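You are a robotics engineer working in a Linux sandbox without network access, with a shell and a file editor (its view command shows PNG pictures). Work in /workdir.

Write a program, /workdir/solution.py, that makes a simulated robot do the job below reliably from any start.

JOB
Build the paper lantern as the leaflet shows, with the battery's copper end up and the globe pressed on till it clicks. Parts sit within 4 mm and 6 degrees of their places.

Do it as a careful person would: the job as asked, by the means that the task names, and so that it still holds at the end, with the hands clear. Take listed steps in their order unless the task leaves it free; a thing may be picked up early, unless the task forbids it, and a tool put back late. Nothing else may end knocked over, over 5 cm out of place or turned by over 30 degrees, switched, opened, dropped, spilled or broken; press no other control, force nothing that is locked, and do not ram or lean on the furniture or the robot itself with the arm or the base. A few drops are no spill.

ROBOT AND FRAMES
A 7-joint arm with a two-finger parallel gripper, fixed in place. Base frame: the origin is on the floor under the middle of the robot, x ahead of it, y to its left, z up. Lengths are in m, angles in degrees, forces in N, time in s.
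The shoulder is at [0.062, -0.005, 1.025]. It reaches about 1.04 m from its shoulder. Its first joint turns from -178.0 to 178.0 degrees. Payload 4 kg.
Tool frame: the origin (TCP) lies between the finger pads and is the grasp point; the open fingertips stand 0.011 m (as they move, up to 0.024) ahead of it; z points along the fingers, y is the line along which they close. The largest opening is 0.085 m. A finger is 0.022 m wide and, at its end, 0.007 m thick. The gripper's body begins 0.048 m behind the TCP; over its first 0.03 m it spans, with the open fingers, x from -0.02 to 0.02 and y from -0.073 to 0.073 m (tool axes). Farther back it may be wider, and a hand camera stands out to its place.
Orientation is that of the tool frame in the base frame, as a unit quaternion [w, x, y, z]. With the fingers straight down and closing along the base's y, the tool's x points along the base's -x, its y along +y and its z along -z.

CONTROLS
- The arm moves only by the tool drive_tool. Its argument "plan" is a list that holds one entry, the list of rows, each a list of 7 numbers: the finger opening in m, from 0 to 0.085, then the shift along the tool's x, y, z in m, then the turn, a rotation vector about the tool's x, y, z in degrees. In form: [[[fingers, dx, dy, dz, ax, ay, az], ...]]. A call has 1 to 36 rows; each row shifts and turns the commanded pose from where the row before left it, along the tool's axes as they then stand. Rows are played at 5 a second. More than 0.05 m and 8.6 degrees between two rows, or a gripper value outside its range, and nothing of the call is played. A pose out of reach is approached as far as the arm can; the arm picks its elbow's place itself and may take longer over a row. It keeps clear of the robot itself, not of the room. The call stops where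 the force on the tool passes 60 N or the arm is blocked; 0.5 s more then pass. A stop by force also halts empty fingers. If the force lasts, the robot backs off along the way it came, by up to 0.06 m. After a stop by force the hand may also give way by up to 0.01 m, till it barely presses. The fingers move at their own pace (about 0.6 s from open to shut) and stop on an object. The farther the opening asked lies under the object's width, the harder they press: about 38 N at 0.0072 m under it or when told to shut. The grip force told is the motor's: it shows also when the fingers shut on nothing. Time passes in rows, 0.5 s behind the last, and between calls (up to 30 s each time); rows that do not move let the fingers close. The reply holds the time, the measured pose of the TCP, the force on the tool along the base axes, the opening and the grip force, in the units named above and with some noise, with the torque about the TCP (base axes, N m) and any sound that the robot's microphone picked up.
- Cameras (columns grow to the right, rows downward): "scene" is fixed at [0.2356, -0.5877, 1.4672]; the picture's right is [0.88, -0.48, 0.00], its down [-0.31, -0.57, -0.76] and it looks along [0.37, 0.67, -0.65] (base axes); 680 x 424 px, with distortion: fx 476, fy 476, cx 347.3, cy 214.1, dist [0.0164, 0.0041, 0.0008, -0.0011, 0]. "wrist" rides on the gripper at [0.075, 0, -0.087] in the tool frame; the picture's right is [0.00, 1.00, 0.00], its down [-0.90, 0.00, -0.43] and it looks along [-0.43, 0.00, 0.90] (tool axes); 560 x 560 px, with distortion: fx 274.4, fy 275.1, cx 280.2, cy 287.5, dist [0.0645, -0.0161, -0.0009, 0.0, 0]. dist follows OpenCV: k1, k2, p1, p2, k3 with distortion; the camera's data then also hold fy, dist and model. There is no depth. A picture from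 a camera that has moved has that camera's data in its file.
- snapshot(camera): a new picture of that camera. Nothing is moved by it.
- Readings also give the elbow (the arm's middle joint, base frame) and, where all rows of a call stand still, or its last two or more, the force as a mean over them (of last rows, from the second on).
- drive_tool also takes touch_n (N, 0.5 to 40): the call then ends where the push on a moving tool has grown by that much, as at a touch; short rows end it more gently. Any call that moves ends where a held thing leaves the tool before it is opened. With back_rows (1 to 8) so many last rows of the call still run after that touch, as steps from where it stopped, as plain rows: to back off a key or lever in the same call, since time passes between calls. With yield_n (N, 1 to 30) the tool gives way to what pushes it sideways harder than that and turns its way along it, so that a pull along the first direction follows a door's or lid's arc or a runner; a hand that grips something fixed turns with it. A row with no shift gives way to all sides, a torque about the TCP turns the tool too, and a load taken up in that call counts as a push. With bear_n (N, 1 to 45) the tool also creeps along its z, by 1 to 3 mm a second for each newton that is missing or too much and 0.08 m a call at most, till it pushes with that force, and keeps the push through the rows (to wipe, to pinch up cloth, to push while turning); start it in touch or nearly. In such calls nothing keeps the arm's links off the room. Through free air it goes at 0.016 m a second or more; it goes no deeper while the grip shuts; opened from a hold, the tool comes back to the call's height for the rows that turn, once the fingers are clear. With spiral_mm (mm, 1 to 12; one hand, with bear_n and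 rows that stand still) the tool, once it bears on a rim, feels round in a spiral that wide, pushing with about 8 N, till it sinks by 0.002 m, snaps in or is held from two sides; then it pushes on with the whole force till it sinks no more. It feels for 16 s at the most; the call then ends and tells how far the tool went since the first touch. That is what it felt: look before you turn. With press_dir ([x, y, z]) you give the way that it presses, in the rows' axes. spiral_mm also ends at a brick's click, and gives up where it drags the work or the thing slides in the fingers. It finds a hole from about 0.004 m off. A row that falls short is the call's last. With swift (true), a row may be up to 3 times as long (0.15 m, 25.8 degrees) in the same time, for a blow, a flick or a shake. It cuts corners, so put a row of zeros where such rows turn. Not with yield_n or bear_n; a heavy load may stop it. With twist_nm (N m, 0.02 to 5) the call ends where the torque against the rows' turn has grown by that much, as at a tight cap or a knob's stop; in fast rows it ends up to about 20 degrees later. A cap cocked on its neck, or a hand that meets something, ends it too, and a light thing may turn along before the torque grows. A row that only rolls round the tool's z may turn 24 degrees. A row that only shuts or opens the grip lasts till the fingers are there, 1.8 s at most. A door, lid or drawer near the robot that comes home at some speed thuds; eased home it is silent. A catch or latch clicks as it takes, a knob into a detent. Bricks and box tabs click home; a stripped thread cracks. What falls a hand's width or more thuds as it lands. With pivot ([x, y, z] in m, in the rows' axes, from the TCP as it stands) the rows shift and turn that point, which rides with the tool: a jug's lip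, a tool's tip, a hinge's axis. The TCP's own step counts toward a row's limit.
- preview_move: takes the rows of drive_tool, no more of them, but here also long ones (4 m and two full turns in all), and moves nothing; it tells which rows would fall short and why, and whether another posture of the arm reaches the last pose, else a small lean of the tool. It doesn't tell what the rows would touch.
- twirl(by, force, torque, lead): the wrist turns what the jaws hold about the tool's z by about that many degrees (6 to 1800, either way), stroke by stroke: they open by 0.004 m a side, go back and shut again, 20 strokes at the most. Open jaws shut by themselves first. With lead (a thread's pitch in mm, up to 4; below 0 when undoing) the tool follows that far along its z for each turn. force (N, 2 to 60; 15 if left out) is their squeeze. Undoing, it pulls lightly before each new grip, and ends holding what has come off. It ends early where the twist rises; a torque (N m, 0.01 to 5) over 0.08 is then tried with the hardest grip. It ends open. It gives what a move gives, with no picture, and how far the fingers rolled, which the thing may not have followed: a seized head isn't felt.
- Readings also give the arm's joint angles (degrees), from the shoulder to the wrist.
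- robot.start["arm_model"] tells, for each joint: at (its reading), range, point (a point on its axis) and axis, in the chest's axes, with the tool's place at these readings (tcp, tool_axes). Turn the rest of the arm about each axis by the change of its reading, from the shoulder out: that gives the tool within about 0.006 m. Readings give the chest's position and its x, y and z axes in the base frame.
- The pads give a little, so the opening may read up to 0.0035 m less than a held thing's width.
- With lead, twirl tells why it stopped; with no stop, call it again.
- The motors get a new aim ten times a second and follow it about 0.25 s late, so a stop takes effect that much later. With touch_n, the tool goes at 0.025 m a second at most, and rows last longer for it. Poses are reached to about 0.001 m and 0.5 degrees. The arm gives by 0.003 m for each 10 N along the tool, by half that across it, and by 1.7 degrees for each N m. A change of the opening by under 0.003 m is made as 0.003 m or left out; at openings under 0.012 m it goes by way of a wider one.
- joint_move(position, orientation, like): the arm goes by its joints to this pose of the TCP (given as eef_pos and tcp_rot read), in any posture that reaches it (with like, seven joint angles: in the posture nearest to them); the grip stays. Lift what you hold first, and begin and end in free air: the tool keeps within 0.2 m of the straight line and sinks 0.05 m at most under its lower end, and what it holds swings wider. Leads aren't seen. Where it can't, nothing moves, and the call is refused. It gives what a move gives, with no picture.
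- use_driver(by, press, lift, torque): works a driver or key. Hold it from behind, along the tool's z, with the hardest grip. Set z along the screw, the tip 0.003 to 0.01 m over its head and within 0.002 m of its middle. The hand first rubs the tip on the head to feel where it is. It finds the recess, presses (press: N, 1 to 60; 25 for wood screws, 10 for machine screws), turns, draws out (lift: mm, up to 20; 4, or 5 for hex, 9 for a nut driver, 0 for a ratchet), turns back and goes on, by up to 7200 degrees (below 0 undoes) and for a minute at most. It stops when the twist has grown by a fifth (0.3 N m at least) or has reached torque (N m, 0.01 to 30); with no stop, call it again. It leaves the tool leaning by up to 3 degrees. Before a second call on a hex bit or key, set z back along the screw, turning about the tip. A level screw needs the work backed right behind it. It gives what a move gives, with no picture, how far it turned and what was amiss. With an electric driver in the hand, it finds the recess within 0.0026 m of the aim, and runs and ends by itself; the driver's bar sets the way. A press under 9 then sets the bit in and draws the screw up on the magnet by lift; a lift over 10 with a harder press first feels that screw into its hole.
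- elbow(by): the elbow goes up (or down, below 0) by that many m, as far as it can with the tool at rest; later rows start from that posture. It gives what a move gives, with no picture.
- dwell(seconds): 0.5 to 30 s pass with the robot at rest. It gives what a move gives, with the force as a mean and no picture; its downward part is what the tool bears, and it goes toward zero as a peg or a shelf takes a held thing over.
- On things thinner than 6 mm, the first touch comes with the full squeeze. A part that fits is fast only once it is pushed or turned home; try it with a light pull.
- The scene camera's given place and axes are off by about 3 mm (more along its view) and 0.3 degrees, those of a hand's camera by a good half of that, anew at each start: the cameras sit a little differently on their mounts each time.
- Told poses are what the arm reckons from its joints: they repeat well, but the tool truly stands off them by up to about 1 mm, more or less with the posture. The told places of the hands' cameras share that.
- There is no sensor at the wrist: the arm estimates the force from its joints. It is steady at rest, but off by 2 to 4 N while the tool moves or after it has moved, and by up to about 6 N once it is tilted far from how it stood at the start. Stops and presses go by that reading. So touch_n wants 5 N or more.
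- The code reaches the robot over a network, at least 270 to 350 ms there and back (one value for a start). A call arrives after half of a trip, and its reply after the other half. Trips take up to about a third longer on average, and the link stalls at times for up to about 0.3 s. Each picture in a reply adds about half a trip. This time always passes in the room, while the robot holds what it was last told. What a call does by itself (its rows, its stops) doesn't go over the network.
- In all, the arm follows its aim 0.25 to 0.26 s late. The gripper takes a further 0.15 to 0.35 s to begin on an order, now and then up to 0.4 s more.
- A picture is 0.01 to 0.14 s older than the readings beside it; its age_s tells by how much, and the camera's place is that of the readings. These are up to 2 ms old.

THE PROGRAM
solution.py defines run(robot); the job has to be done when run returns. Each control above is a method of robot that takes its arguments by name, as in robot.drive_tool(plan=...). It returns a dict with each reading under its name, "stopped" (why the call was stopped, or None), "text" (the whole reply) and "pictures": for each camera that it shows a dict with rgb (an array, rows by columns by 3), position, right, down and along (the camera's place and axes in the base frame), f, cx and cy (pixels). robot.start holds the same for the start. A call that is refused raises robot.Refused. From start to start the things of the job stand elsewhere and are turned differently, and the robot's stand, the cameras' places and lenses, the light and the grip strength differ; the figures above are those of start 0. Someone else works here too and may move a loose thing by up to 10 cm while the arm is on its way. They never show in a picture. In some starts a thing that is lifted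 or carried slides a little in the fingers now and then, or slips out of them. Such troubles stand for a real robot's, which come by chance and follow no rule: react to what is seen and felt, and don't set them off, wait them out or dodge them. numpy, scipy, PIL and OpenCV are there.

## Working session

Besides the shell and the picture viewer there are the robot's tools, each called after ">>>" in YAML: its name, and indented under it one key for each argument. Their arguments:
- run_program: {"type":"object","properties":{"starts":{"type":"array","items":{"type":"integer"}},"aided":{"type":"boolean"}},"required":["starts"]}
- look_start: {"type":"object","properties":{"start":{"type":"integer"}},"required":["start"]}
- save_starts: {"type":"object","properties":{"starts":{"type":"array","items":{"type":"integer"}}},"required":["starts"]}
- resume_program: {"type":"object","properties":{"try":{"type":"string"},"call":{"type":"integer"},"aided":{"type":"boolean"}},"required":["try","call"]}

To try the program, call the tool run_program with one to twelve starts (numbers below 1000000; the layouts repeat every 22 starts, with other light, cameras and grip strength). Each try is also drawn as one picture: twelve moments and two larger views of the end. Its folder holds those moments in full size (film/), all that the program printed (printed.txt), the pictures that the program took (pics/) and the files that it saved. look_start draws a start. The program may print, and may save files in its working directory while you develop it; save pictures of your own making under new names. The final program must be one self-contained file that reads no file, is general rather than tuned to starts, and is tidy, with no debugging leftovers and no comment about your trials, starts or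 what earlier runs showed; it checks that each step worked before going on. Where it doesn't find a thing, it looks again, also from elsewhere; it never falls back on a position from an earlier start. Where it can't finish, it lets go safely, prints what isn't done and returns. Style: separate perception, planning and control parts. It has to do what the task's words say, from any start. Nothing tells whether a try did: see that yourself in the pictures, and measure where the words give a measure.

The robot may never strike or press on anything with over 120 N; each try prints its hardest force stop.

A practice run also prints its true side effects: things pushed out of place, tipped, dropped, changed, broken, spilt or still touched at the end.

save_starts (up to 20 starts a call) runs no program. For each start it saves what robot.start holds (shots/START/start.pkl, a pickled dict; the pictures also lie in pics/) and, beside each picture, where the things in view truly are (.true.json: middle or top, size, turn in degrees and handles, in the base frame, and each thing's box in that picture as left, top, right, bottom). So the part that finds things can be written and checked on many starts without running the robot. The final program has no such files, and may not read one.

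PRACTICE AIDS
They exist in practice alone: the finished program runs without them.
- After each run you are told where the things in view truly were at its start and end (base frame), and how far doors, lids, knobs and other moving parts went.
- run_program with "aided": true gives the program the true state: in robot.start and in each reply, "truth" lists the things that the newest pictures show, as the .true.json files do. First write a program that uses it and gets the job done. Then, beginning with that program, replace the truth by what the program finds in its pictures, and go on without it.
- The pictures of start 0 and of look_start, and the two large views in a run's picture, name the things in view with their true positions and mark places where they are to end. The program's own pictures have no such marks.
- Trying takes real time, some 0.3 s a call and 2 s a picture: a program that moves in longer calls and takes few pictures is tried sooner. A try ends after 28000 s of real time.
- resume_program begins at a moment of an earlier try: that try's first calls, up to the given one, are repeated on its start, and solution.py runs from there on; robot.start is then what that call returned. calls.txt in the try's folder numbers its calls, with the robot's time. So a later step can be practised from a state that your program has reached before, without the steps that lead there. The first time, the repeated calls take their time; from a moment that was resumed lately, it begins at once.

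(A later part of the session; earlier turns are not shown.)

```bash
cd /workdir && wc -l src/*.py dev/*.py && cat src/a_head.py src/b_models.py
```

```text
    99 src/a_head.py
   333 src/b_models.py
   535 src/c_vision.py
   230 src/d_plan.py
    77 src/e_control.py
   391 src/f_job.py
    58 dev/base_lib.py
    52 dev/dry.py
     8 dev/ed.py
    19 dev/fit1.py
    56 dev/fit2.py
    16 dev/mont.py
    57 dev/off.py
    22 dev/replay.py
     9 dev/t1.py
    16 dev/t10.py
    11 dev/t11.py
     9 dev/t12.py
    24 dev/t13.py
    19 dev/t14.py
    12 dev/t15.py
    15 dev/t16.py
     9 dev/t17.py
    10 dev/t18.py
    16 dev/t19.py
    10 dev/t2.py
    11 dev/t20.py
    34 dev/t3.py
    10 dev/t4.py
    15 dev/t5.py
    13 dev/t6.py
    13 dev/t7.py
     9 dev/t8.py
    31 dev/t9.py
    71 dev/vis0.py
    82 dev/x_log.py
    20 dev/x_survey.py
  2422 total
"""Builds the paper lantern: holder, battery, globe, four posts, four panels, top frame, lid.

Parts:  geometry and models -> perception -> planning -> control -> the job.
A pose is a 4 x 4 matrix in the base frame. Lengths are in m and angles in degrees, but the
models' tables are in mm. A part's origin is the middle of its underside, its z points up.
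"""
import contextlib
import copy
import functools
import itertools

import cv2
import numpy as np
from scipy.spatial import ConvexHull
from scipy.spatial.transform import Rotation

MM = 0.001
UP = np.array([0.0, 0.0, 1.0])


class Trouble(Exception):
    """A step did not work out; the message says which and why."""


# ======================================================================================
# Geometry
# ======================================================================================

def pose(shift=(0, 0, 0), turn=(0, 0, 0)):
    """The pose with this shift and this rotation vector."""
    matrix = np.eye(4)
    matrix[:3, :3] = cv2.Rodrigues(np.radians(np.asarray(turn, float)))[0]
    matrix[:3, 3] = shift
    return matrix


def spin(angle):
    return pose(turn=(0, 0, angle))


def pointing(place, heading, tilt=0.0):
    """The tool's pose with its x (the camera's side) toward heading, leaning away from it by tilt."""
    return pose(place, (0, 0, heading)) @ pose(turn=(0, -tilt, 0)) @ pose(turn=(180, 0, 0))


def raised(matrix, height):
    return pose(UP * height) @ matrix


def inverse(matrix):
    return np.linalg.inv(matrix)


def carry(matrix, points):
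    return points @ matrix[:3, :3].T + matrix[:3, 3]


def turn_of(matrix):
    return np.degrees(Rotation.from_matrix(matrix[:3, :3]).as_rotvec())


def bearing(vector):
    return np.degrees(np.arctan2(vector[1], vector[0]))


def lean_of(matrix):
    """The angle between a pose's z and the upright."""
    return np.degrees(np.arccos(np.clip(matrix[2, 2], -1, 1)))


def wrapped(angle, period=360):
    return (angle + period / 2) % period - period / 2


def length(vector):
    return float(np.linalg.norm(vector))


def gap(first, second):
    """The distance and the angle between two poses."""
    return length(first[:3, 3] - second[:3, 3]), length(turn_of(inverse(first) @ second))


def blend(first, second, share):
    matrix = first @ pose(turn=share * turn_of(inverse(first) @ second))
    matrix[:3, 3] = first[:3, 3] + share * (second[:3, 3] - first[:3, 3])
    return matrix


def steps(reach, step):
    """Values from -reach to reach, 0 among them."""
    count = int(round(reach / step))
    return np.arange(-count, count + 1) * step


def grid(xs, ys, zs=(0.0,)):
    return np.stack(np.meshgrid(xs, ys, zs, indexing="ij"), -1).reshape(-1, 3)


# ======================================================================================
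# Models of the parts and of the hand
# ======================================================================================

class Shape:
    """A model, given in mm: solids (that hide and bump), edges, coloured spots and grips.

    folds is the number of turns about z in which it looks the same, 0 for a round thing.
    play is how far it can turn between the pads, about the tool's x and y, and how far it can shift sideways.
    """

    def __init__(self, name, folds=1, spacing=3.0, play=(0, 0, 0)):
        self.name, self.folds, self.spacing, self.play = name, folds, spacing, play
        self.middles, self.halves, self.is_round = np.zeros((0, 3)), np.zeros((0, 3)), np.zeros(0, bool)
        self.points, self.tangents = np.zeros((0, 3)), np.zeros((0, 3))
        self.tubes, self.domes, self.spots, self.grips, self.members = [], [], [], [], []
        self.rests = [np.eye(4)]

    def solid(self, low, high, is_round=False):
        low, high = np.array(low) * MM, np.array(high) * MM
        self.middles = np.vstack([self.middles, (low + high) / 2])
        self.halves = np.vstack([self.halves, np.abs(high - low) / 2])
        self.is_round = np.append(self.is_round, is_round)
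        return self

    def edge(self, start, end):
        start, span = np.array(start, float), np.subtract(end, start)
        count = int(np.clip(length(span) / self.spacing, 2, 24))
        margin = min(0.25, 1.0 / length(span))
        self.points = np.vstack([self.points, (start + np.linspace(margin, 1 - margin, count)[:, None] * span) * MM])
        self.tangents = np.vstack([self.tangents, np.tile(span / length(span), (count, 1))])
        return self

    def loop(self, corners, z):
        for start, end in zip(corners, corners[1:] + corners[:1]):
            self.edge((*start, z), (*end, z))
        return self

    def square(self, half, z, x=0, y=0):
        return self.loop([(x + a * half, y + b * half) for a, b in CORNERS], z)

    def block(self, half_x, half_y, bottom, top):
        """A solid box with all its edges."""
        corners = [(a * half_x, b * half_y) for a, b in CORNERS]
        for corner in corners:
            self.edge((*corner, bottom), (*corner, top))
        return self.loop(corners, bottom).loop(corners, top).solid((-half_x, -half_y, bottom), (half_x, half_y, top))

    def ring(self, radius, z):
        points = circle(radius, z, max(10, int(2 * np.pi * radius / self.spacing)))
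        self.points = np.vstack([self.points, points * MM])
        self.tangents = np.vstack([self.tangents, np.cross(UP, points) / radius])
        return self

    def tube(self, radius, bottom, top):
        """A cylinder, whose outline depends on where it is seen from."""
        self.tubes.append(np.array([radius, bottom, top]) * MM)
        return self.solid((-radius, -radius, bottom), (radius, radius, top), True)

    def dome(self, radius, bottom, widest, top):
        """An ellipsoid, cut off at the bottom."""
        self.domes.append(np.array([radius, bottom, widest, top]) * MM)
        for share in (0.3, 0.6, 0.8, 0.95):
            inner, height = radius * np.sqrt(1 - share ** 2), share * (top - widest)
            self.solid((-inner, -inner, max(bottom, widest - height)), (inner, inner, widest + height), True)
        return self

    def colour(self, name, points):
        self.spots.append((name, np.array(points, float) * MM))
        return self

    def grip(self, point, headings, width):
        """Ways to pinch the shape from above, at this point, with the camera's side toward each heading."""
        self.grips += [(pointing(np.array(point) * MM, heading), width * MM) for heading in headings]
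        return self

    def rest(self, turn, height):
        """Another way to lie on the table: turned so, with the middle at this height."""
        self.rests.append(pose(UP * height * MM, turn) @ pose(-self.middle))
        return self

    def holding(self, members):
        """A copy that carries these things, which are placed in its frame."""
        whole = copy.copy(self)
        whole.members = list(members)
        return whole

    def middle(self):
        return ((self.middles - self.halves).min(0) + (self.middles + self.halves).max(0)) / 2

    @property
    def top(self):
        return UP * max([dome[3] for dome in self.domes] + [2 * self.middle[2]])

    def radius(self):
        """Half of the largest extent."""
        return ((self.middles + self.halves).max(0) - self.middle).max()

    def headings(self, attitude, step):
        """The turns about the upright that look different in this attitude, so fine that no point skips a step."""
        period = 360 if abs(attitude[2, 2]) < 0.99 else 360 / self.folds if self.folds else 1
        return np.linspace(0, period, int(np.ceil(np.radians(period) * self.radius / step)), endpoint=False)

    def twins(self, matrix):
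        """The poses in which the shape looks the same as in this one."""
        return [matrix @ spin(angle) for angle in np.linspace(0, 360, self.folds or 24, endpoint=False)]

    def edges(self, eye):
        """Points on the edges and on the outline seen from eye, and the piece of edge that each stands for."""
        points, tangents = [self.points], [self.tangents]
        for radius, bottom, top in self.tubes:
            cosine = radius / max(np.hypot(eye[0], eye[1]), radius)
            heights = np.linspace(bottom + MM, top - MM, max(2, int((top - bottom) / MM / self.spacing)))
            for angle in np.arctan2(eye[1], eye[0]) + np.array([1, -1]) * np.arccos(cosine):
                points.append(radius * np.array([np.cos(angle), np.sin(angle), 0]) + heights[:, None] * UP)
                tangents.append(np.tile(UP, (len(heights), 1)))
        for radius, bottom, widest, top in self.domes:
            axes = np.array([radius, radius, top - widest])
            sight = (eye - UP * widest) / axes
            plane = np.linalg.svd(sight[None])[2][[1, 2, 0]]
            spokes = circle(np.sqrt(max(1 - 1 / (sight @ sight), 0.01)), 0, 48) @ plane
            rim = (spokes + sight / (sight @ sight)) * axes + UP * widest
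            points.append(rim[rim[:, 2] > bottom])
            tangents.append(np.cross(plane[2], spokes)[rim[:, 2] > bottom] * axes / radius)
        found = [(np.vstack(points), np.vstack(tangents) * self.spacing * MM)] + [m.edges(eye) for m in self.members]
        return [np.vstack(arrays) for arrays in zip(*found)]

    def hides(self, eye, points):
        """Whether the solids lie between eye and each point."""
        halves = self.halves - 0.3 * MM
        start, way = points[:, None] - self.middles, (eye - points)[:, None] + 1e-9
        first, second = (-halves - start) / way, (halves - start) / way
        enter, leave = np.minimum(first, second).max(2), np.maximum(first, second).min(2)
        if self.is_round.any():
            a, b = (way[..., :2] ** 2).sum(2), (start * way)[..., :2].sum(2)
            root = np.sqrt(np.maximum(b * b - a * ((start[..., :2] ** 2).sum(2) - halves[:, 0] ** 2), 0))
            enter = np.where(self.is_round, np.maximum(enter, (-b - root) / a), enter)
            leave = np.where(self.is_round, np.minimum(leave, (-b + root) / a), leave)
        hidden = (np.maximum(enter, 0) < np.minimum(leave, 1)).any(1)
        return np.any([hidden] + [member.hides(eye, points) for member in self.members], 0)

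    def distance(self, points):
        """The distance of each point from the solids, below 0 inside."""
        offset = points[:, None] - self.middles
        beyond = np.abs(offset) - self.halves
        radial = np.hypot(offset[..., 0], offset[..., 1]) - self.halves[:, 0]
        beyond[:, self.is_round, :2] = radial[:, self.is_round, None] * [1, 0] - [0, 1]
        own = (np.linalg.norm(np.maximum(beyond, 0), axis=2) + np.minimum(beyond.max(2), 0)).min(1, initial=1.0)
        return np.min([own] + [member.distance(points) for member in self.members], 0)

    def skin(self):
        """Points all over the solids' surfaces, closer together on thin ones."""
        found = [member.skin() for member in self.members]
        for middle, half, is_round in zip(self.middles, self.halves, self.is_round):
            spacing = np.clip(half.min(), 0.008, 0.02)
            unit = grid(*(np.linspace(-1, 1, int(np.ceil(2 * h / spacing)) + 1) for h in half))
            unit = unit[np.abs(unit).max(1) > 0.999]
            if is_round:
                unit[:, :2] /= np.maximum(np.hypot(unit[:, :1], unit[:, 1:2]), 1)
            found.append(middle + unit * half)
        return np.vstack(found)


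class Thing:
    """A shape at a pose."""

    def __init__(self, shape, at):
        self.shape, self.pose = shape, at

    @property
    def place(self):
        return self.pose[:3, 3]

    @property
    def middle(self):
        return carry(self.pose, self.shape.middle)

    def at(self, other_pose):
        return Thing(self.shape, other_pose)

    def edges(self, eye):
        points, pieces = self.shape.edges(carry(inverse(self.pose), eye))
        return carry(self.pose, points), pieces @ self.pose[:3, :3].T

    def near_sight(self, eye, points):
        """Whether the lines from eye to the points may pass through the thing."""
        if self.shape.members:
            return True
        ways, offset = points - eye, self.middle - eye
        shares = np.clip(ways @ offset / (ways * ways).sum(1), 0, 1)
        return ((ways * shares[:, None] - offset) ** 2).sum(1).min() < 3 * self.shape.radius ** 2

    def hides(self, eye, points):
        back = inverse(self.pose)
        return self.shape.hides(carry(back, eye), carry(back, points))

    def distance(self, points):
        return self.shape.distance(carry(inverse(self.pose), points))

    def skin(self):
        return carry(self.pose, self.shape.skin())


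def circle(radius, z, count=8):
    angles = np.arange(count) * 2 * np.pi / count
    return np.c_[radius * np.cos(angles), radius * np.sin(angles), np.full(count, z)]


def around(half, z):
    """The corners and the middles of the sides of a square."""
    return [(a * half, b * half, z) for a in (-1, 0, 1) for b in (-1, 0, 1) if a or b]


def column(bottom, top, count=4, x=0, y=0):
    return [(x, y, z) for z in np.linspace(bottom, top, count)]


CORNERS = [(-1, -1), (1, -1), (1, 1), (-1, 1)]
QUARTERS, ALL_ROUND = range(0, 360, 90), range(0, 360, 15)
SLOTS = (-66, -22, 22, 66)          # along either stand
SOCKET = 55                         # the posts' and panels' distance from the base's middle

BASE = Shape("base", 4).block(78, 78, 0, 26).square(20.8, 26)
for _a, _b in CORNERS:
    BASE.square(9.6, 26, _a * SOCKET, _b * SOCKET)
BASE.colour("dark", around(70, 26)).colour("dark", around(35, 26)).colour("pale", around(92, 13))

HOLDER = Shape("holder", 4, 2.5).block(20, 20, 0, 18).tube(19.5, 18, 44).tube(16.4, 44, 51)
HOLDER.ring(19.5, 44).ring(16.4, 51).ring(13.4, 51).grip((0, 0, 35), ALL_ROUND, 39)
HOLDER.colour("black", column(4, 30) + around(14, 6)).colour("pale", circle(52, 15))

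BATTERY = Shape("battery", 0, 2.5).tube(12.8, 0, 48.5).ring(12.8, 0).ring(12.8, 36.5).ring(12.6, 48.2)
BATTERY.ring(3.5, 50).grip((0, 0, 48), ALL_ROUND, 25.6)
BATTERY.colour("warm", circle(8, 48.5, 6)).colour("pale", circle(25, 48)).colour("pale", circle(36, 30))

GLOBE = Shape("globe", 0, 2.5, (8, 8, 6)).tube(20.25, 0, 26).dome(22.6, 26, 38.6, 63.4)
GLOBE.ring(20.25, 0).ring(16.8, 0).ring(20.25, 26)
GLOBE.colour("brass", np.vstack([circle(12, 10, 4), circle(17, 3)])).colour("white", circle(9, 48, 4))
GLOBE.colour("pale", circle(40, 10)).grip((0, 0, 40), ALL_ROUND, 45).rest((0, 100, 0), 23.9)

POST = Shape("post", 1, 2.0).solid((-9, -9, 0), (9, 9, 150))        # grooved toward its x and y, down to a solid foot
_section = [(-9, -9), (9, -9), (9, -3.25), (4.5, -3.25), (4.5, 3.25), (9, 3.25),
            (9, 9), (3.25, 9), (3.25, 4.5), (-3.25, 4.5), (-3.25, 9), (-9, 9)]
POST.loop(_section, 150).square(9, 0).edge((9, -3.25, 18), (9, 3.25, 18)).edge((-3.25, 9, 18), (3.25, 9, 18))
for _x, _y in _section:
    if 9 in (abs(_x), abs(_y)):
        POST.edge((_x, _y, 0 if abs(_x) == abs(_y) else 18), (_x, _y, 150))
POST.colour("wood", column(30, 145, 6)).grip((0, 0, 132), QUARTERS, 18)

PANEL = Shape("panel", 2, 1.5).block(49.5, 2.5, 0, 131).grip((0, 0, 122), (0, 180), 5)
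PANEL.edge((-41, -2.5, 131), (-41, 2.5, 131)).edge((41, -2.5, 131), (41, 2.5, 131))       # the joints of its rails
PANEL.colour("wood", [(x, 0, 128) for x in (-45, -20, 20, 45)] + column(40, 110, 3, 46) + column(40, 110, 3, -46))

FRAME = Shape("top frame", 4, play=(0, 12, 3)).square(74, 20).square(74, 0).square(43.5, 20).square(43.5, 8)
for _a, _b in CORNERS:
    FRAME.edge((74 * _a, 74 * _b, 0), (74 * _a, 74 * _b, 20))
for _side in (-1, 1):
    FRAME.solid((-74, 43.5 * _side, 8), (74, 74 * _side, 20)).solid((43.5 * _side, -74, 8), (74 * _side, 74, 20))
    FRAME.solid((-74, 65 * _side, 0), (74, 74 * _side, 13)).solid((65 * _side, -74, 0), (74 * _side, 74, 13))
    FRAME.grip((0, 58.75 * _side, 16), (0, 180), 30.5).grip((58.75 * _side, 0, 16), (90, 270), 30.5)
FRAME.colour("dark", around(66, 20)).colour("dark", around(52, 20))
FRAME.colour("pale", around(22, 10)).colour("pale", around(88, 10))

LID = Shape("lid", 4).block(50, 50, 7, 12).solid((-42.7, -42.7, 0), (42.7, 42.7, 8)).tube(12, 12, 30)
LID.ring(11.7, 30.7).grip((0, 0, 26.5), ALL_ROUND, 24)
LID.colour("warm", around(42, 12)).colour("dark", column(16, 28, 3)).colour("pale", around(62, 10))

POST_STAND = Shape("post stand", 2).block(92, 26, 0, 28).colour("warm", grid(SLOTS, (-18, 18), [28]))
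PANEL_STAND = Shape("panel stand", 2).block(92, 62, 0, 26).colour("warm", grid((-82, 0, 82), (-50, 0, 50), [26]))
BOTTLE = Shape("bottle", 0).solid((-36, -36, 0), (36, 36, 120), True)

POST_RACK = Shape("stand with posts", 2).block(92, 26, 0, 28)
POST_RACK.colour("wood", [point for x in SLOTS for point in column(50, 150, 4, x)])
PANEL_RACK = Shape("stand with panels", 2).block(92, 62, 0, 26)
PANEL_RACK.colour("wood", [(x, y, z) for x in SLOTS for y in (-45, 0, 45) for z in (30, 65, 100)])
for _shape in (POST_STAND, POST_RACK):
    _shape.colour("pale", [*grid((-104, 104), (-15, 15), [14]), (0, -40, 14), (0, 40, 14)])
for _shape in (PANEL_STAND, PANEL_RACK):
    _shape.colour("pale", [*grid((-108, 108), (-40, 40), [13]), (0, -76, 13), (0, 76, 13)])
for _x in SLOTS:
    POST_RACK.solid((_x - 9, -9, 28), (_x + 9, 9, 156))
    PANEL_RACK.solid((_x - 3, -49.5, 26), (_x + 3, 49.5, 137))
    for _a, _b in CORNERS:
        POST_RACK.edge((_x + 9 * _a, 9 * _b, 30), (_x + 9 * _a, 9 * _b, 100))
        PANEL_RACK.edge((_x + 3 * _a, 49.5 * _b, 28), (_x + 3 * _a, 49.5 * _b, 60))
RACKS = {POST: (POST_STAND, POST_RACK, 0), PANEL: (PANEL_STAND, PANEL_RACK, 90)}


class Joint:
    """How a kind of part sits in the lantern: its seats on the base, how deep it goes in, and what guides it."""

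    def __init__(self, shape, seats, depth, guide):
        self.shape, self.seats, self.depth, self.guide = shape, seats, depth * MM, guide


def seat_at(x, y, z):
    return pose(np.array([x, y, z]) * MM)


LEAFLET = [
    Joint(HOLDER, [seat_at(0, 0, 8)], 18, BASE),
    Joint(BATTERY, [seat_at(0, 0, 26)], 33, HOLDER),
    Joint(GLOBE, [seat_at(0, 0, 52)], 7, HOLDER),
    Joint(POST, [spin(angle) @ seat_at(-SOCKET, -SOCKET, 8) for angle in QUARTERS], 18, BASE),
    Joint(PANEL, [spin(angle) @ seat_at(0, -SOCKET, 26) for angle in QUARTERS], 132, POST),
    Joint(FRAME, [seat_at(0, 0, 149)], 9, POST),
    Joint(LID, [seat_at(0, 0, 162)], 7, FRAME),
]


def fingertip(opening):
    """How far the fingertips stand ahead of the TCP: they swing on a circle."""
    return np.sqrt(0.0572 ** 2 - (opening / 2 - 0.0059) ** 2) - 0.0329


def hand_shape(opening):
    """The fingers and the gripper's body, in the tool frame."""
    hand, half, tip = Shape("hand"), opening / MM / 2, fingertip(opening) / MM
    for side in (-1, 1):
        hand.solid((-11.5, side * (half - 0.3), tip - 38), (11.5, side * (half + 8), tip + 0.5))
        hand.solid((-12.5, side * (half + 6), tip - 45), (12.5, side * (half + 14), tip - 15))
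        hand.solid((-20, side * (half - 1), tip - 75), (20, side * (half + 18), tip - 38))
        hand.solid((-15, side * half, tip - 75), (15, side * (half + 32), tip - 45))
    hand.solid((-20, -73, -100), (20, 73, -55)).solid((-20, -45, -70), (20, 45, -48))
    return hand.solid((-40, -40, -145), (40, 40, -66), True)


WRIST = Shape("wrist").solid((-47, -47, -340), (47, 47, -145), True).solid((40, -46, -180), (88, 46, -140))
WRIST.solid((52, -24, -122), (108, 24, -76)).solid((30, -15, -140), (75, 15, -100))       # the camera
```

```bash
cd /workdir && sed -n 1,420p src/c_vision.py
```

```text
# ======================================================================================
# Perception
# ======================================================================================

def ramp(values, zero, one):
    return np.clip((values - zero) / (one - zero), 0, 1)


class Camera:
    """Where the wrist camera sits on the tool: as the robot tells it, and as calibrated."""

    def __init__(self, picture, tool):
        self.told = inverse(tool) @ self.told_pose(picture)
        self.drift = np.zeros(3)
        self.error = np.eye(4)

    @staticmethod
    def told_pose(picture):
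        matrix = pose(picture["position"])
        matrix[:3, :3] = Rotation.from_matrix(np.c_[picture["right"], picture["down"], picture["along"]]).as_matrix()
        return matrix

    @property
    def mount(self):
        return self.told @ self.error

    def tie_to_tool(self, views):
        """Splits the told offset from the tool into the part that turns with it and the part that does not."""
        rows = np.vstack([np.c_[view.reading[:3, :3], np.eye(3)] for view in views] + [0.05 * np.eye(6)[3:]])
        offsets = np.concatenate([view.told[:3, 3] - view.reading[:3, 3] for view in views] + [np.zeros(3)])
        self.told[:3, 3], self.drift = np.split(np.linalg.lstsq(rows, offsets, rcond=None)[0], 2)
        turns = Rotation.from_matrix([view.reading[:3, :3].T @ view.told[:3, :3] for view in views])
        self.told[:3, :3] = turns.mean().as_matrix()


class View:
    """One picture of the wrist camera, with what is needed to compare models with it."""

    def __init__(self, picture, camera, reading, opening):
        self.camera, self.reading, self.told = camera, reading, Camera.told_pose(picture)
        self.fingers = hand_shape(opening)
        self.focal = np.array([picture["f"], picture.get("fy", picture["f"])])
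        self.centre = np.array([picture["cx"], picture["cy"]])
        self.lens = np.array(picture.get("dist", np.zeros(5)))
        self.image = picture["rgb"].astype(np.float32)
        self.light = cv2.GaussianBlur(255 * (self.image / 255) ** 1.8, (0, 0), 0.6)
        self.size = np.array(self.image.shape[1::-1])
        self.cache = {}
        self.locate()

    def locate(self):
        """Works out where the camera and the tool were, by the camera's present calibration."""
        self.tool = pose(-self.camera.drift) @ self.told @ inverse(self.camera.told)
        self.pose = self.tool @ self.camera.mount
        self.eye = self.pose[:3, 3]

    def cover(self, held):
        """Takes note of a held thing, which hides what is behind it."""
        self.fingers = self.fingers.holding([held])

    def project(self, points):
        """Pixels of these points; those behind the camera fall far outside the picture."""
        local = ((points - self.eye).reshape(-1, 3) @ self.pose[:3, :3]).astype(np.float32).reshape(points.shape)
        flat = np.clip(local[..., :2] / np.maximum(local[..., 2:], 1e-4), -1.3, 1.3)
        x, y = flat[..., 0], flat[..., 1]
        k1, k2, p1, p2, k3 = self.lens
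        r2 = x * x + y * y
        radial = 1 + r2 * (k1 + r2 * (k2 + r2 * k3))
        bent = np.stack([x * radial + 2 * p1 * x * y + p2 * (r2 + 2 * x * x),
                         y * radial + 2 * p2 * x * y + p1 * (r2 + 2 * y * y)], -1)
        return np.where(local[..., 2:] > 0.01, bent * self.focal + self.centre, -1000)

    def rays(self, pixels):
        """Directions, in the base frame, of these pixels."""
        flat = cv2.undistortPoints(((pixels - self.centre) / self.focal)[:, None], np.eye(3), self.lens)[:, 0]
        return np.c_[flat, np.ones(len(flat))] @ self.pose[:3, :3].T

    def sample(self, layer, pixels):
        """A layer's values at these pixels, 0 outside the picture."""
        pixels = np.clip(np.rint(pixels).astype(int), 0, self.size - 1)
        return layer[pixels[..., 1], pixels[..., 0]]

    def remembered(self, key, make):
        if key not in self.cache:
            self.cache[key] = make()
        return self.cache[key]

    @property
    def open_sight(self):
        """1 where the picture looks past the hand, 0 on the hand and on the border."""
        def make():
            columns, rows = np.arange(2, self.size[0], 4), np.arange(2, self.size[1], 4)
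            far = self.eye + self.rays(grid(columns, rows)[:, :2])
            covered = Thing(self.fingers, self.tool).hides(self.eye, far).reshape(len(columns), -1).T
            layer = cv2.resize(1 - covered.astype(np.float32), tuple(self.size), interpolation=cv2.INTER_NEAREST)
            return cv2.erode(layer, np.ones((7, 7)), borderValue=0)
        return self.remembered("open sight", make)

    def colour(self, name):
        """How well each pixel fits a colour (0 to 1), taking the bare table for neutral."""
        def make():
            logs = np.log(cv2.GaussianBlur(self.image, (0, 0), 1.1) + 12)
            shades = np.dstack([logs.mean(2), logs[..., 0] - logs[..., 2], logs[..., 0] + logs[..., 2] - 2 * logs[..., 1]])
            seen = shades[::4, ::4][self.open_sight[::4, ::4] > 0]
            seen = seen[seen[:, 1] < np.percentile(seen[:, 1], 60)]
            light, warmth, pink = np.moveaxis(shades - np.median(seen[seen[:, 0] > np.median(seen[:, 0])], 0), 2, 0)
            neutral = ramp(np.abs(warmth - 0.05), 0.35, 0.2)
            return {"pale": ramp(light, -0.85, -0.5) * neutral * ramp(pink, 0.12, 0.06),
                    "white": ramp(light, -0.45, -0.15) * neutral,
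                    "dark": np.maximum(ramp(light, -0.5, -0.85), ramp(pink, 0.06, 0.12)) * ramp(warmth, 0.9, 0.65),
                    "black": ramp(light, -0.8, -1.2),
                    "warm": ramp(warmth, 0.15, 0.4) * ramp(light, -1.6, -1.1),
                    "brass": ramp(warmth, 0.35, 0.65) * ramp(pink, -0.15, -0.35),
                    "wood": np.maximum(ramp(warmth, 0.25, 0.5), ramp(light, -1.0, -1.4)),
                    "vivid": np.maximum(ramp(warmth, -0.5, -0.8), ramp(np.abs(pink), 0.6, 0.9))}
        return self.remembered("colours", make)[name]

    def grain(self, blur):
        """The edges' strength and doubled direction, as a complex layer, smeared by blur pixels."""
        def make():
            soft = np.sqrt(cv2.GaussianBlur(self.image, (0, 0), 0.85) + 12)
            slope = cv2.Scharr(soft, -1, 1, 0) / 32 + 1j * cv2.Scharr(soft, -1, 0, 1) / 32
            field = (slope * slope).sum(2) / ((np.abs(slope) ** 2).sum(2) + 0.25 ** 2)
            return cv2.GaussianBlur(field.real, (0, 0), blur) + 1j * cv2.GaussianBlur(field.imag, (0, 0), blur)
        return self.remembered(("grain", blur), make)

    def outline(self, thing, others=()):
        """The edge points of a thing that this view shows: places, pixels, normals in the picture, weights."""
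        eye = self.eye
        points, pieces = thing.edges(eye)
        pixels = self.project(points)
        along = (self.project(points + pieces / 20) - pixels) * 20
        keep = ((pixels > 4) & (pixels < self.size - 5)).all(1)
        for other in (thing, Thing(self.fingers, self.tool), *others):
            if keep.any() and other.near_sight(eye, points[keep]):
                keep[keep] = ~other.hides(eye, points[keep])
        stretch = np.linalg.norm(along[keep], axis=1, keepdims=True) + 1e-9
        return points[keep], pixels[keep], along[keep][:, ::-1] * [-1, 1] / stretch, np.minimum(1, stretch[:, 0] / 2)

    def shows(self, thing):
        """Whether enough of a thing is in sight to judge it."""
        return self.outline(thing)[3].sum() > 20

    def nearest_edges(self, pixels, normals, reach):
        """How far along its normal the nearest clear edge lies from each pixel, and its contrast."""
        offsets = np.arange(-reach - 1, reach + 1.01, 0.5)
        lines = pixels[:, None] + offsets[:, None] * normals[:, None]
        sideways = (normals[:, ::-1] * [-1, 1])[:, None]
        profile = sum(cv2.remap(self.light, (lines + side * sideways).astype(np.float32), None, cv2.INTER_CUBIC,
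                                borderMode=cv2.BORDER_REPLICATE) for side in (-1, 0, 1)) / 3
        slope = np.linalg.norm(profile[:, 2:] - profile[:, :-2], axis=2)
        before, here, after, offsets = slope[:, :-2], slope[:, 1:-1], slope[:, 2:], offsets[2:-2]
        peaks = here * ((here >= before) & (here > after))
        best = np.arange(len(pixels)), np.argmax(np.sqrt(peaks) * np.exp(-0.5 * (offsets / reach) ** 2), 1)
        bend = np.minimum(before - 2 * here + after, -1e-6)[best]
        contrast = peaks[best] / (1.8 * (profile.mean((1, 2)).clip(2) / 255) ** 0.45)
        return offsets[best[1]] + np.clip(0.25 * (before - after)[best] / bend, -0.5, 0.5), contrast

    def equations(self, thing, others, reach):
        """For each edge point: its place, its pixel error, the error's slope against a shift, and a weight."""
        points, pixels, normals, weights = self.outline(thing, others)
        if not len(points):
            return points, np.zeros(0), points, weights
        errors, contrast = self.nearest_edges(pixels, normals, reach)
        moved = self.project(points[:, None] + np.eye(3) * 0.1 * MM) - pixels[:, None]
        return points, errors, (moved * normals[:, None]).sum(2) / (0.1 * MM), weights * ramp(contrast, 2.5, 10)


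def twist_rows(points, slopes, frame):
    """Slopes of pixel errors against shifts along, and turns (per degree) about, a frame's axes."""
    axes = frame[:3, :3]
    return np.c_[slopes @ axes, np.radians(np.cross(points - frame[:3, 3], slopes) @ axes)]


def twist_of(matrix):
    return np.r_[matrix[:3, 3], turn_of(matrix)]


def robust_step(rows, errors, weights, spread, so_far, reach):
    """The change that best removes the errors, ignoring outliers and keeping within the expected spread."""
    change, prior = np.zeros(len(spread)), np.diag(spread ** -2.0)
    for scale in (reach, reach / 2, reach / 4, reach / 4):
        weighted = rows.T * weights / (1 + ((errors - rows @ change) / scale) ** 2)
        change = np.linalg.solve(weighted @ rows + prior, weighted @ errors - prior @ so_far)
    return change


def refine(thing, views, spread, others=(), pivot=None, expected=None, reaches=(3, 2, 2, 1.5, 1.5)):
    """The thing, moved so that its edges fit the views.

    spread tells how far it may be from the expected pose: along (mm) and about (degrees) the axes
    of pivot, a frame given in the thing's own.
    """
    pivot = np.eye(4) if pivot is None else pivot
    home = inverse((thing.pose if expected is None else expected) @ pivot)
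    spread = np.array(spread) * [MM, MM, MM, 1, 1, 1]
    for reach in reaches:
        points, errors, slopes, weights = map(np.concatenate, zip(*(v.equations(thing, others, reach) for v in views)))
        weights = weights * 0.1 / (0.25 + (slopes ** 2).sum(1) * (0.3 * MM) ** 2)       # the model's errors do not average out
        frame = thing.pose @ pivot
        change = robust_step(twist_rows(points, slopes, frame), errors, weights, spread, twist_of(home @ frame), reach)
        thing = thing.at(frame @ pose(change[:3], change[3:]) @ inverse(pivot))
    return thing


def calibrate(camera, thing, views):
    """Finds the camera's mounting error from views of one level thing; returns the thing, refitted."""
    camera.tie_to_tool(views)
    camera.error = np.eye(4)
    spread = np.array([0.02, 0.02, 0.01, 0.01, 0.01, 5, 0.003, 0.003, 0.005, 0.4, 0.4, 0.4])
    home = inverse(thing.pose)
    for reach in (6, 5, 4, 3, 2, 2, 1.5, 1.5):
        rows, errors, weights = [], [], []
        for view in views:
            view.locate()
            points, error, slopes, weight = view.equations(thing, (), reach)
            rows.append(np.c_[twist_rows(points, slopes, thing.pose), -twist_rows(points, slopes, view.pose)])
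            errors.append(error)
            weights.append(weight)
        so_far = np.r_[twist_of(home @ thing.pose), twist_of(camera.error)]
        change = robust_step(*map(np.concatenate, (rows, errors, weights)), spread, so_far, reach)
        thing = thing.at(thing.pose @ pose(change[:3], change[3:6]))
        camera.error = camera.error @ pose(change[6:9], change[9:])
    for view in views:
        view.locate()
    return thing


def edge_match(thing, views, others=(), shifts=np.zeros((1, 3)), step=0.0006):
    """How well the thing's edges lie on the views' edges (-1 to 1), for each shift of it."""
    total, count = np.zeros(len(shifts)), 8.0
    for view in views:
        points, _, normals, weights = view.outline(thing, others)
        skip = 1 + len(points) * len(shifts) // 15000
        points, normals, weights = points[::skip], normals[::skip], weights[::skip] * skip
        smear = 0.6 * step * view.focal[0] / length(thing.place - view.eye)
        grain = view.sample(view.grain(0.5 if smear < 0.8 else 1.2 if smear < 1.8 else 2.4),
                            view.project(points + shifts[:, None]))
        total += (grain * (normals @ [1, -1j]) ** 2).real @ weights
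        count += weights.sum()
    return total / count


def colour_share(name, points, views):
    """For each point, the mean fit to a colour in the views that show it, and the number of these views."""
    agree, seen = 0.0, 0.0
    for view in views:
        pixels = view.project(points)
        sight = view.sample(view.open_sight, pixels)
        agree, seen = agree + sight * view.sample(view.colour(name), pixels), seen + sight
    return agree / np.maximum(seen, 1), seen


def colour_match(thing, views, shifts=np.zeros((1, 3))):
    """How well the thing's coloured spots agree with the views (0 to 1), for each shift of it."""
    product, (first_name, first_spots) = np.ones(len(shifts)), thing.shape.spots[0]
    hopeful = colour_share(first_name, carry(thing.pose, first_spots[[0, len(first_spots) // 2]]) + shifts[:, None], views)[0].max(1) > 0.1
    for name, spots in thing.shape.spots:
        share, seen = colour_share(name, carry(thing.pose, spots) + shifts[hopeful, None], views)
        product[hopeful] *= 0.05 + 0.95 * (share * seen).sum(1) / (seen.sum(1) + 0.2 * len(spots))
        hopeful &= product >= 0.1 * product[hopeful].max(initial=0)
    return hopeful * product ** (1 / len(thing.shape.spots))


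def best_nearby(thing, views, others, turns, shifts, step, doubts=0.0):
    """The best match among these changes of the thing's pose (in its own frame), each with all the shifts.

    doubts, by turn and shift, are taken off the scores.
    """
    scores = np.array([edge_match(thing.at(thing.pose @ turn), views, others, shifts, step) for turn in turns]) - doubts
    turn, shift = np.unravel_index(scores.argmax(), scores.shape)
    return thing.at(pose(shifts[shift]) @ thing.pose @ turns[turn])


SURE = 0.36                             # the least score of a thing that is really there
ROUGH_TABLE = 0.74                      # the table's height, till it has been measured


def upright_pivot(thing):
    """The frame, in the thing's own, that has its middle for origin and the base frame's axes."""
    return inverse(thing.pose) @ pose(thing.middle)


def settle(thing, views, others=(), reach=0.008, swing=8.0):
    """The best fit of a thing that rests on the table within reach and swing of this pose, and its score."""
    if thing.shape.folds == 0 and abs(thing.pose[2, 2]) > 0.99:
        swing = 0
    clearest = sorted(views, key=lambda view: -view.outline(thing, others)[3].sum())[:5]
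    while reach > 0.003:
        pivot, step = upright_pivot(thing), np.clip(reach / 6, 0.0015, 0.005)
        angle = np.degrees(step / thing.shape.radius)
        turns = [pivot @ spin(turn) @ inverse(pivot) for turn in steps(swing, angle)]
        thing = best_nearby(thing, clearest, others, turns, grid(steps(reach, step), steps(reach, step)), step)
        reach, swing = 1.5 * step, min(swing, angle)
    thing = refine(thing, views, (3, 3, 0.3, 0.01, 0.01, 3), others, upright_pivot(thing))
    return thing, edge_match(thing, views, others)[0]


def fit_resting(thing, views, others):
    """The fit of a thing on the table, and its score. It has stayed put unless a place nearby fits clearly better."""
    shifts = grid(steps(0.0015, 0.0005), steps(0.0015, 0.0005))
    start = best_nearby(thing, views, others, [np.eye(4)], shifts, 0.0006, 30 * np.linalg.norm(shifts, axis=1))
    stayed = refine(start, views, (0.7, 0.7, 0.3, 0.01, 0.01, 1), others, upright_pivot(thing), thing.pose)
    score = edge_match(stayed, views, others)[0]
    moved, moved_score = settle(thing, views, others) if score < 0.6 else (stayed, score)
    return (moved, moved_score) if moved_score > score + 0.1 else (stayed, score)


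class Area:
    """The convex hull of some points, seen from above."""

    def __init__(self, points):
        self.sides = ConvexHull(points[:, :2]).equations

    def margin(self, points):
        """How far each point lies inside."""
        return -(points[:, :2] @ self.sides[:, :2].T + self.sides[:, 2]).max(1)


class Table(Area):
    """The table's top: its height, and its rough outline as the hull of the large pale areas at that height."""

    def __init__(self, views, height):
        self.height = height
        xs, ys = 0.65 + steps(0.45, 0.005), steps(0.75, 0.005)
        cells = grid(xs, ys, [height])
        pale = (colour_share("pale", cells, views)[0] > 0.7).astype(np.uint8).reshape(len(xs), len(ys))
        _, labels, sizes, _ = cv2.connectedComponentsWithStats(cv2.morphologyEx(pale, cv2.MORPH_OPEN, np.ones((3, 3))))
        large = (pale > 0) & (labels > 0) & (sizes[labels, cv2.CC_STAT_AREA] > 250)
        if not large.any():
            raise Trouble("the table is not to be seen")
        super().__init__(cells[large.ravel()])

    def places(self, step):
        places = grid(0.62 + steps(0.4, step), steps(0.65, step), [self.height])
        return places[self.margin(places) > -0.05]


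def search(shape, views, table, others=(), count=6):
    """The best place of a shape that rests on the table in any of its attitudes, and its score."""
    step = np.clip(shape.radius / 5, 0.005, 0.010)
    reach = 0.035 if shape in (POST_RACK, PANEL_RACK) else 1.5 * step
    places, best = table.places(step), (None, 0.0)
    for other in others:
        places = places[other.distance(places + UP * 0.013) > 0.008]
    for attitude in shape.rests:
        turns = [spin(angle) @ attitude for angle in shape.headings(attitude, 1.5 * step)]
        scores = np.array([colour_match(Thing(shape, turn), views, places) for turn in turns])
        if len(turns) == 1:     # a round thing shows little colour from above, but its outline is quickly tried
            hopeful = np.flatnonzero(scores[0] > 0.5 * scores.max())
            for some in np.array_split(hopeful, 1 + len(hopeful) // 150):
                outline = edge_match(Thing(shape, pose(places[some[0]]) @ turns[0]), views, (), places[some] - places[some[0]], step)
                scores[0, some] += outline.clip(0)
        for _ in range(count):
            turn, index = np.unravel_index(scores.argmax(), scores.shape)
            swing = 180 / max(shape.folds, 2) if attitude[2, 2] > 0.99 else 20
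            thing, score = settle(Thing(shape, pose(places[index]) @ turns[turn]), views, others, reach, swing)
            if 0.25 < score < 0.6:
                thing, score = max((thing, score), settle(thing, views, others, reach, swing), key=lambda entry: entry[1])
            best = max(best, (thing, score * colour_match(thing, views)[0] ** 0.5), key=lambda entry: entry[1])
            scores[:, np.linalg.norm(places - places[index], axis=1) < reach + step] = 0
            if best[1] > 0.53:
                return best
    return best


def find_bottles(views, table):
    """Other people's things near the work, told by their vivid colours."""
    places = table.places(0.01)
    shares = [colour_share("vivid", places + UP * height, views) for height in (0.02, 0.05, 0.08)]
    vivid = np.min([share * (seen > 0) for share, seen in shares], 0)
    places, bottles = places[vivid > 0.55], []
    while len(places):
        near = np.linalg.norm(places[:, None] - places, axis=2) < 0.025
        index = near.sum(1).argmax()
        if near[index].sum() < 4:
            break
        bottles.append(Thing(BOTTLE, pose(places[near[index]].mean(0))))
        places = places[bottles[-1].distance(places) > 0.002]
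    return bottles


def fit_standing(part, views, others, any_way_round=False):
    """The best fit of a post or panel that stands in a slot, where a panel can lean, and its score."""
    pivot, shifts = seat_at(0, 0, 10), grid(steps(0.002, 0.0005), steps(0.002, 0.0005))
    if part.shape is PANEL:
        choices = [[pivot @ pose(turn=(lean, 0, 0)) @ inverse(pivot) for lean in steps(6.5, 0.3)]]
    else:
        choices = [[spin(angle)] for angle in (QUARTERS if any_way_round else [0])]
    fits = []
    for turns in choices:
        start = best_nearby(part, views, others, turns, shifts, 0.0006, 30 * np.linalg.norm(shifts, axis=1))
        fit = refine(start, views, (0.7, 0.7, 0.3, 0.5 if part.shape is PANEL else 0.1, 0.1, 1), others, pivot)
        fits.append((fit, edge_match(fit, views, others)[0]))
    return max(fits, key=lambda entry: entry[1])


def fit_held(held, expected, view):
    """The best fit of a held thing (placed in the tool frame), its score, and whether it has slid between the pads.

    It may have sunk along its own upright, been pushed back, or shifted and turned as far as its play allows.
    """
    tool, thing, (roll, swing, aside) = view.tool, held.at(view.tool @ expected), held.shape.play
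    pivot, angle = inverse(expected) @ pose((0, 0, 0.012)), np.degrees(0.0007 / held.shape.radius)
    angles = grid(steps(roll, angle), steps(swing, angle))
    turns = [pivot @ pose(turn=turn) @ inverse(pivot) for turn in angles]
    offsets = grid(steps(aside * MM, 0.0006), steps(0.0003, 0.0003 + aside), 0.0048 + steps(0.012, 0.0006))
    sinking = tool[:3, ::2] @ (-thing.pose[:3, 2] @ tool[:3, ::2])
    shifts = offsets @ np.array([np.cross(tool[:3, 1], sinking), tool[:3, 1], sinking])
    doubts = np.minimum(25 * np.abs(offsets), [0.08, 0, 0.04]).sum(1) + np.minimum(np.abs(angles) @ [0.01, 0.025, 0], 0.12)[:, None]
    start = best_nearby(thing, [view], (), turns, shifts, 0.0006, doubts)
    distance, angle = gap(thing.pose @ pivot, start.pose @ pivot)
    has_slid = distance > 0.0016 or angle > 1.2
    spread = (0.5, 0.3, 0.5, 0.3 + roll / 8, 0.3 + swing / 16, 2.0 if held.shape in (HOLDER, LID) else 0.5)
    fit = refine(start, [view], spread, (), pivot, None if has_slid else thing.pose, (2, 2, 1.5, 1.5))
    return held.at(inverse(tool) @ fit.pose), edge_match(fit, [view])[0], has_slid


class Member(Thing):
    """A part in the lantern, placed in the base's frame: where it is (pose) and where it belongs (seat)."""
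```

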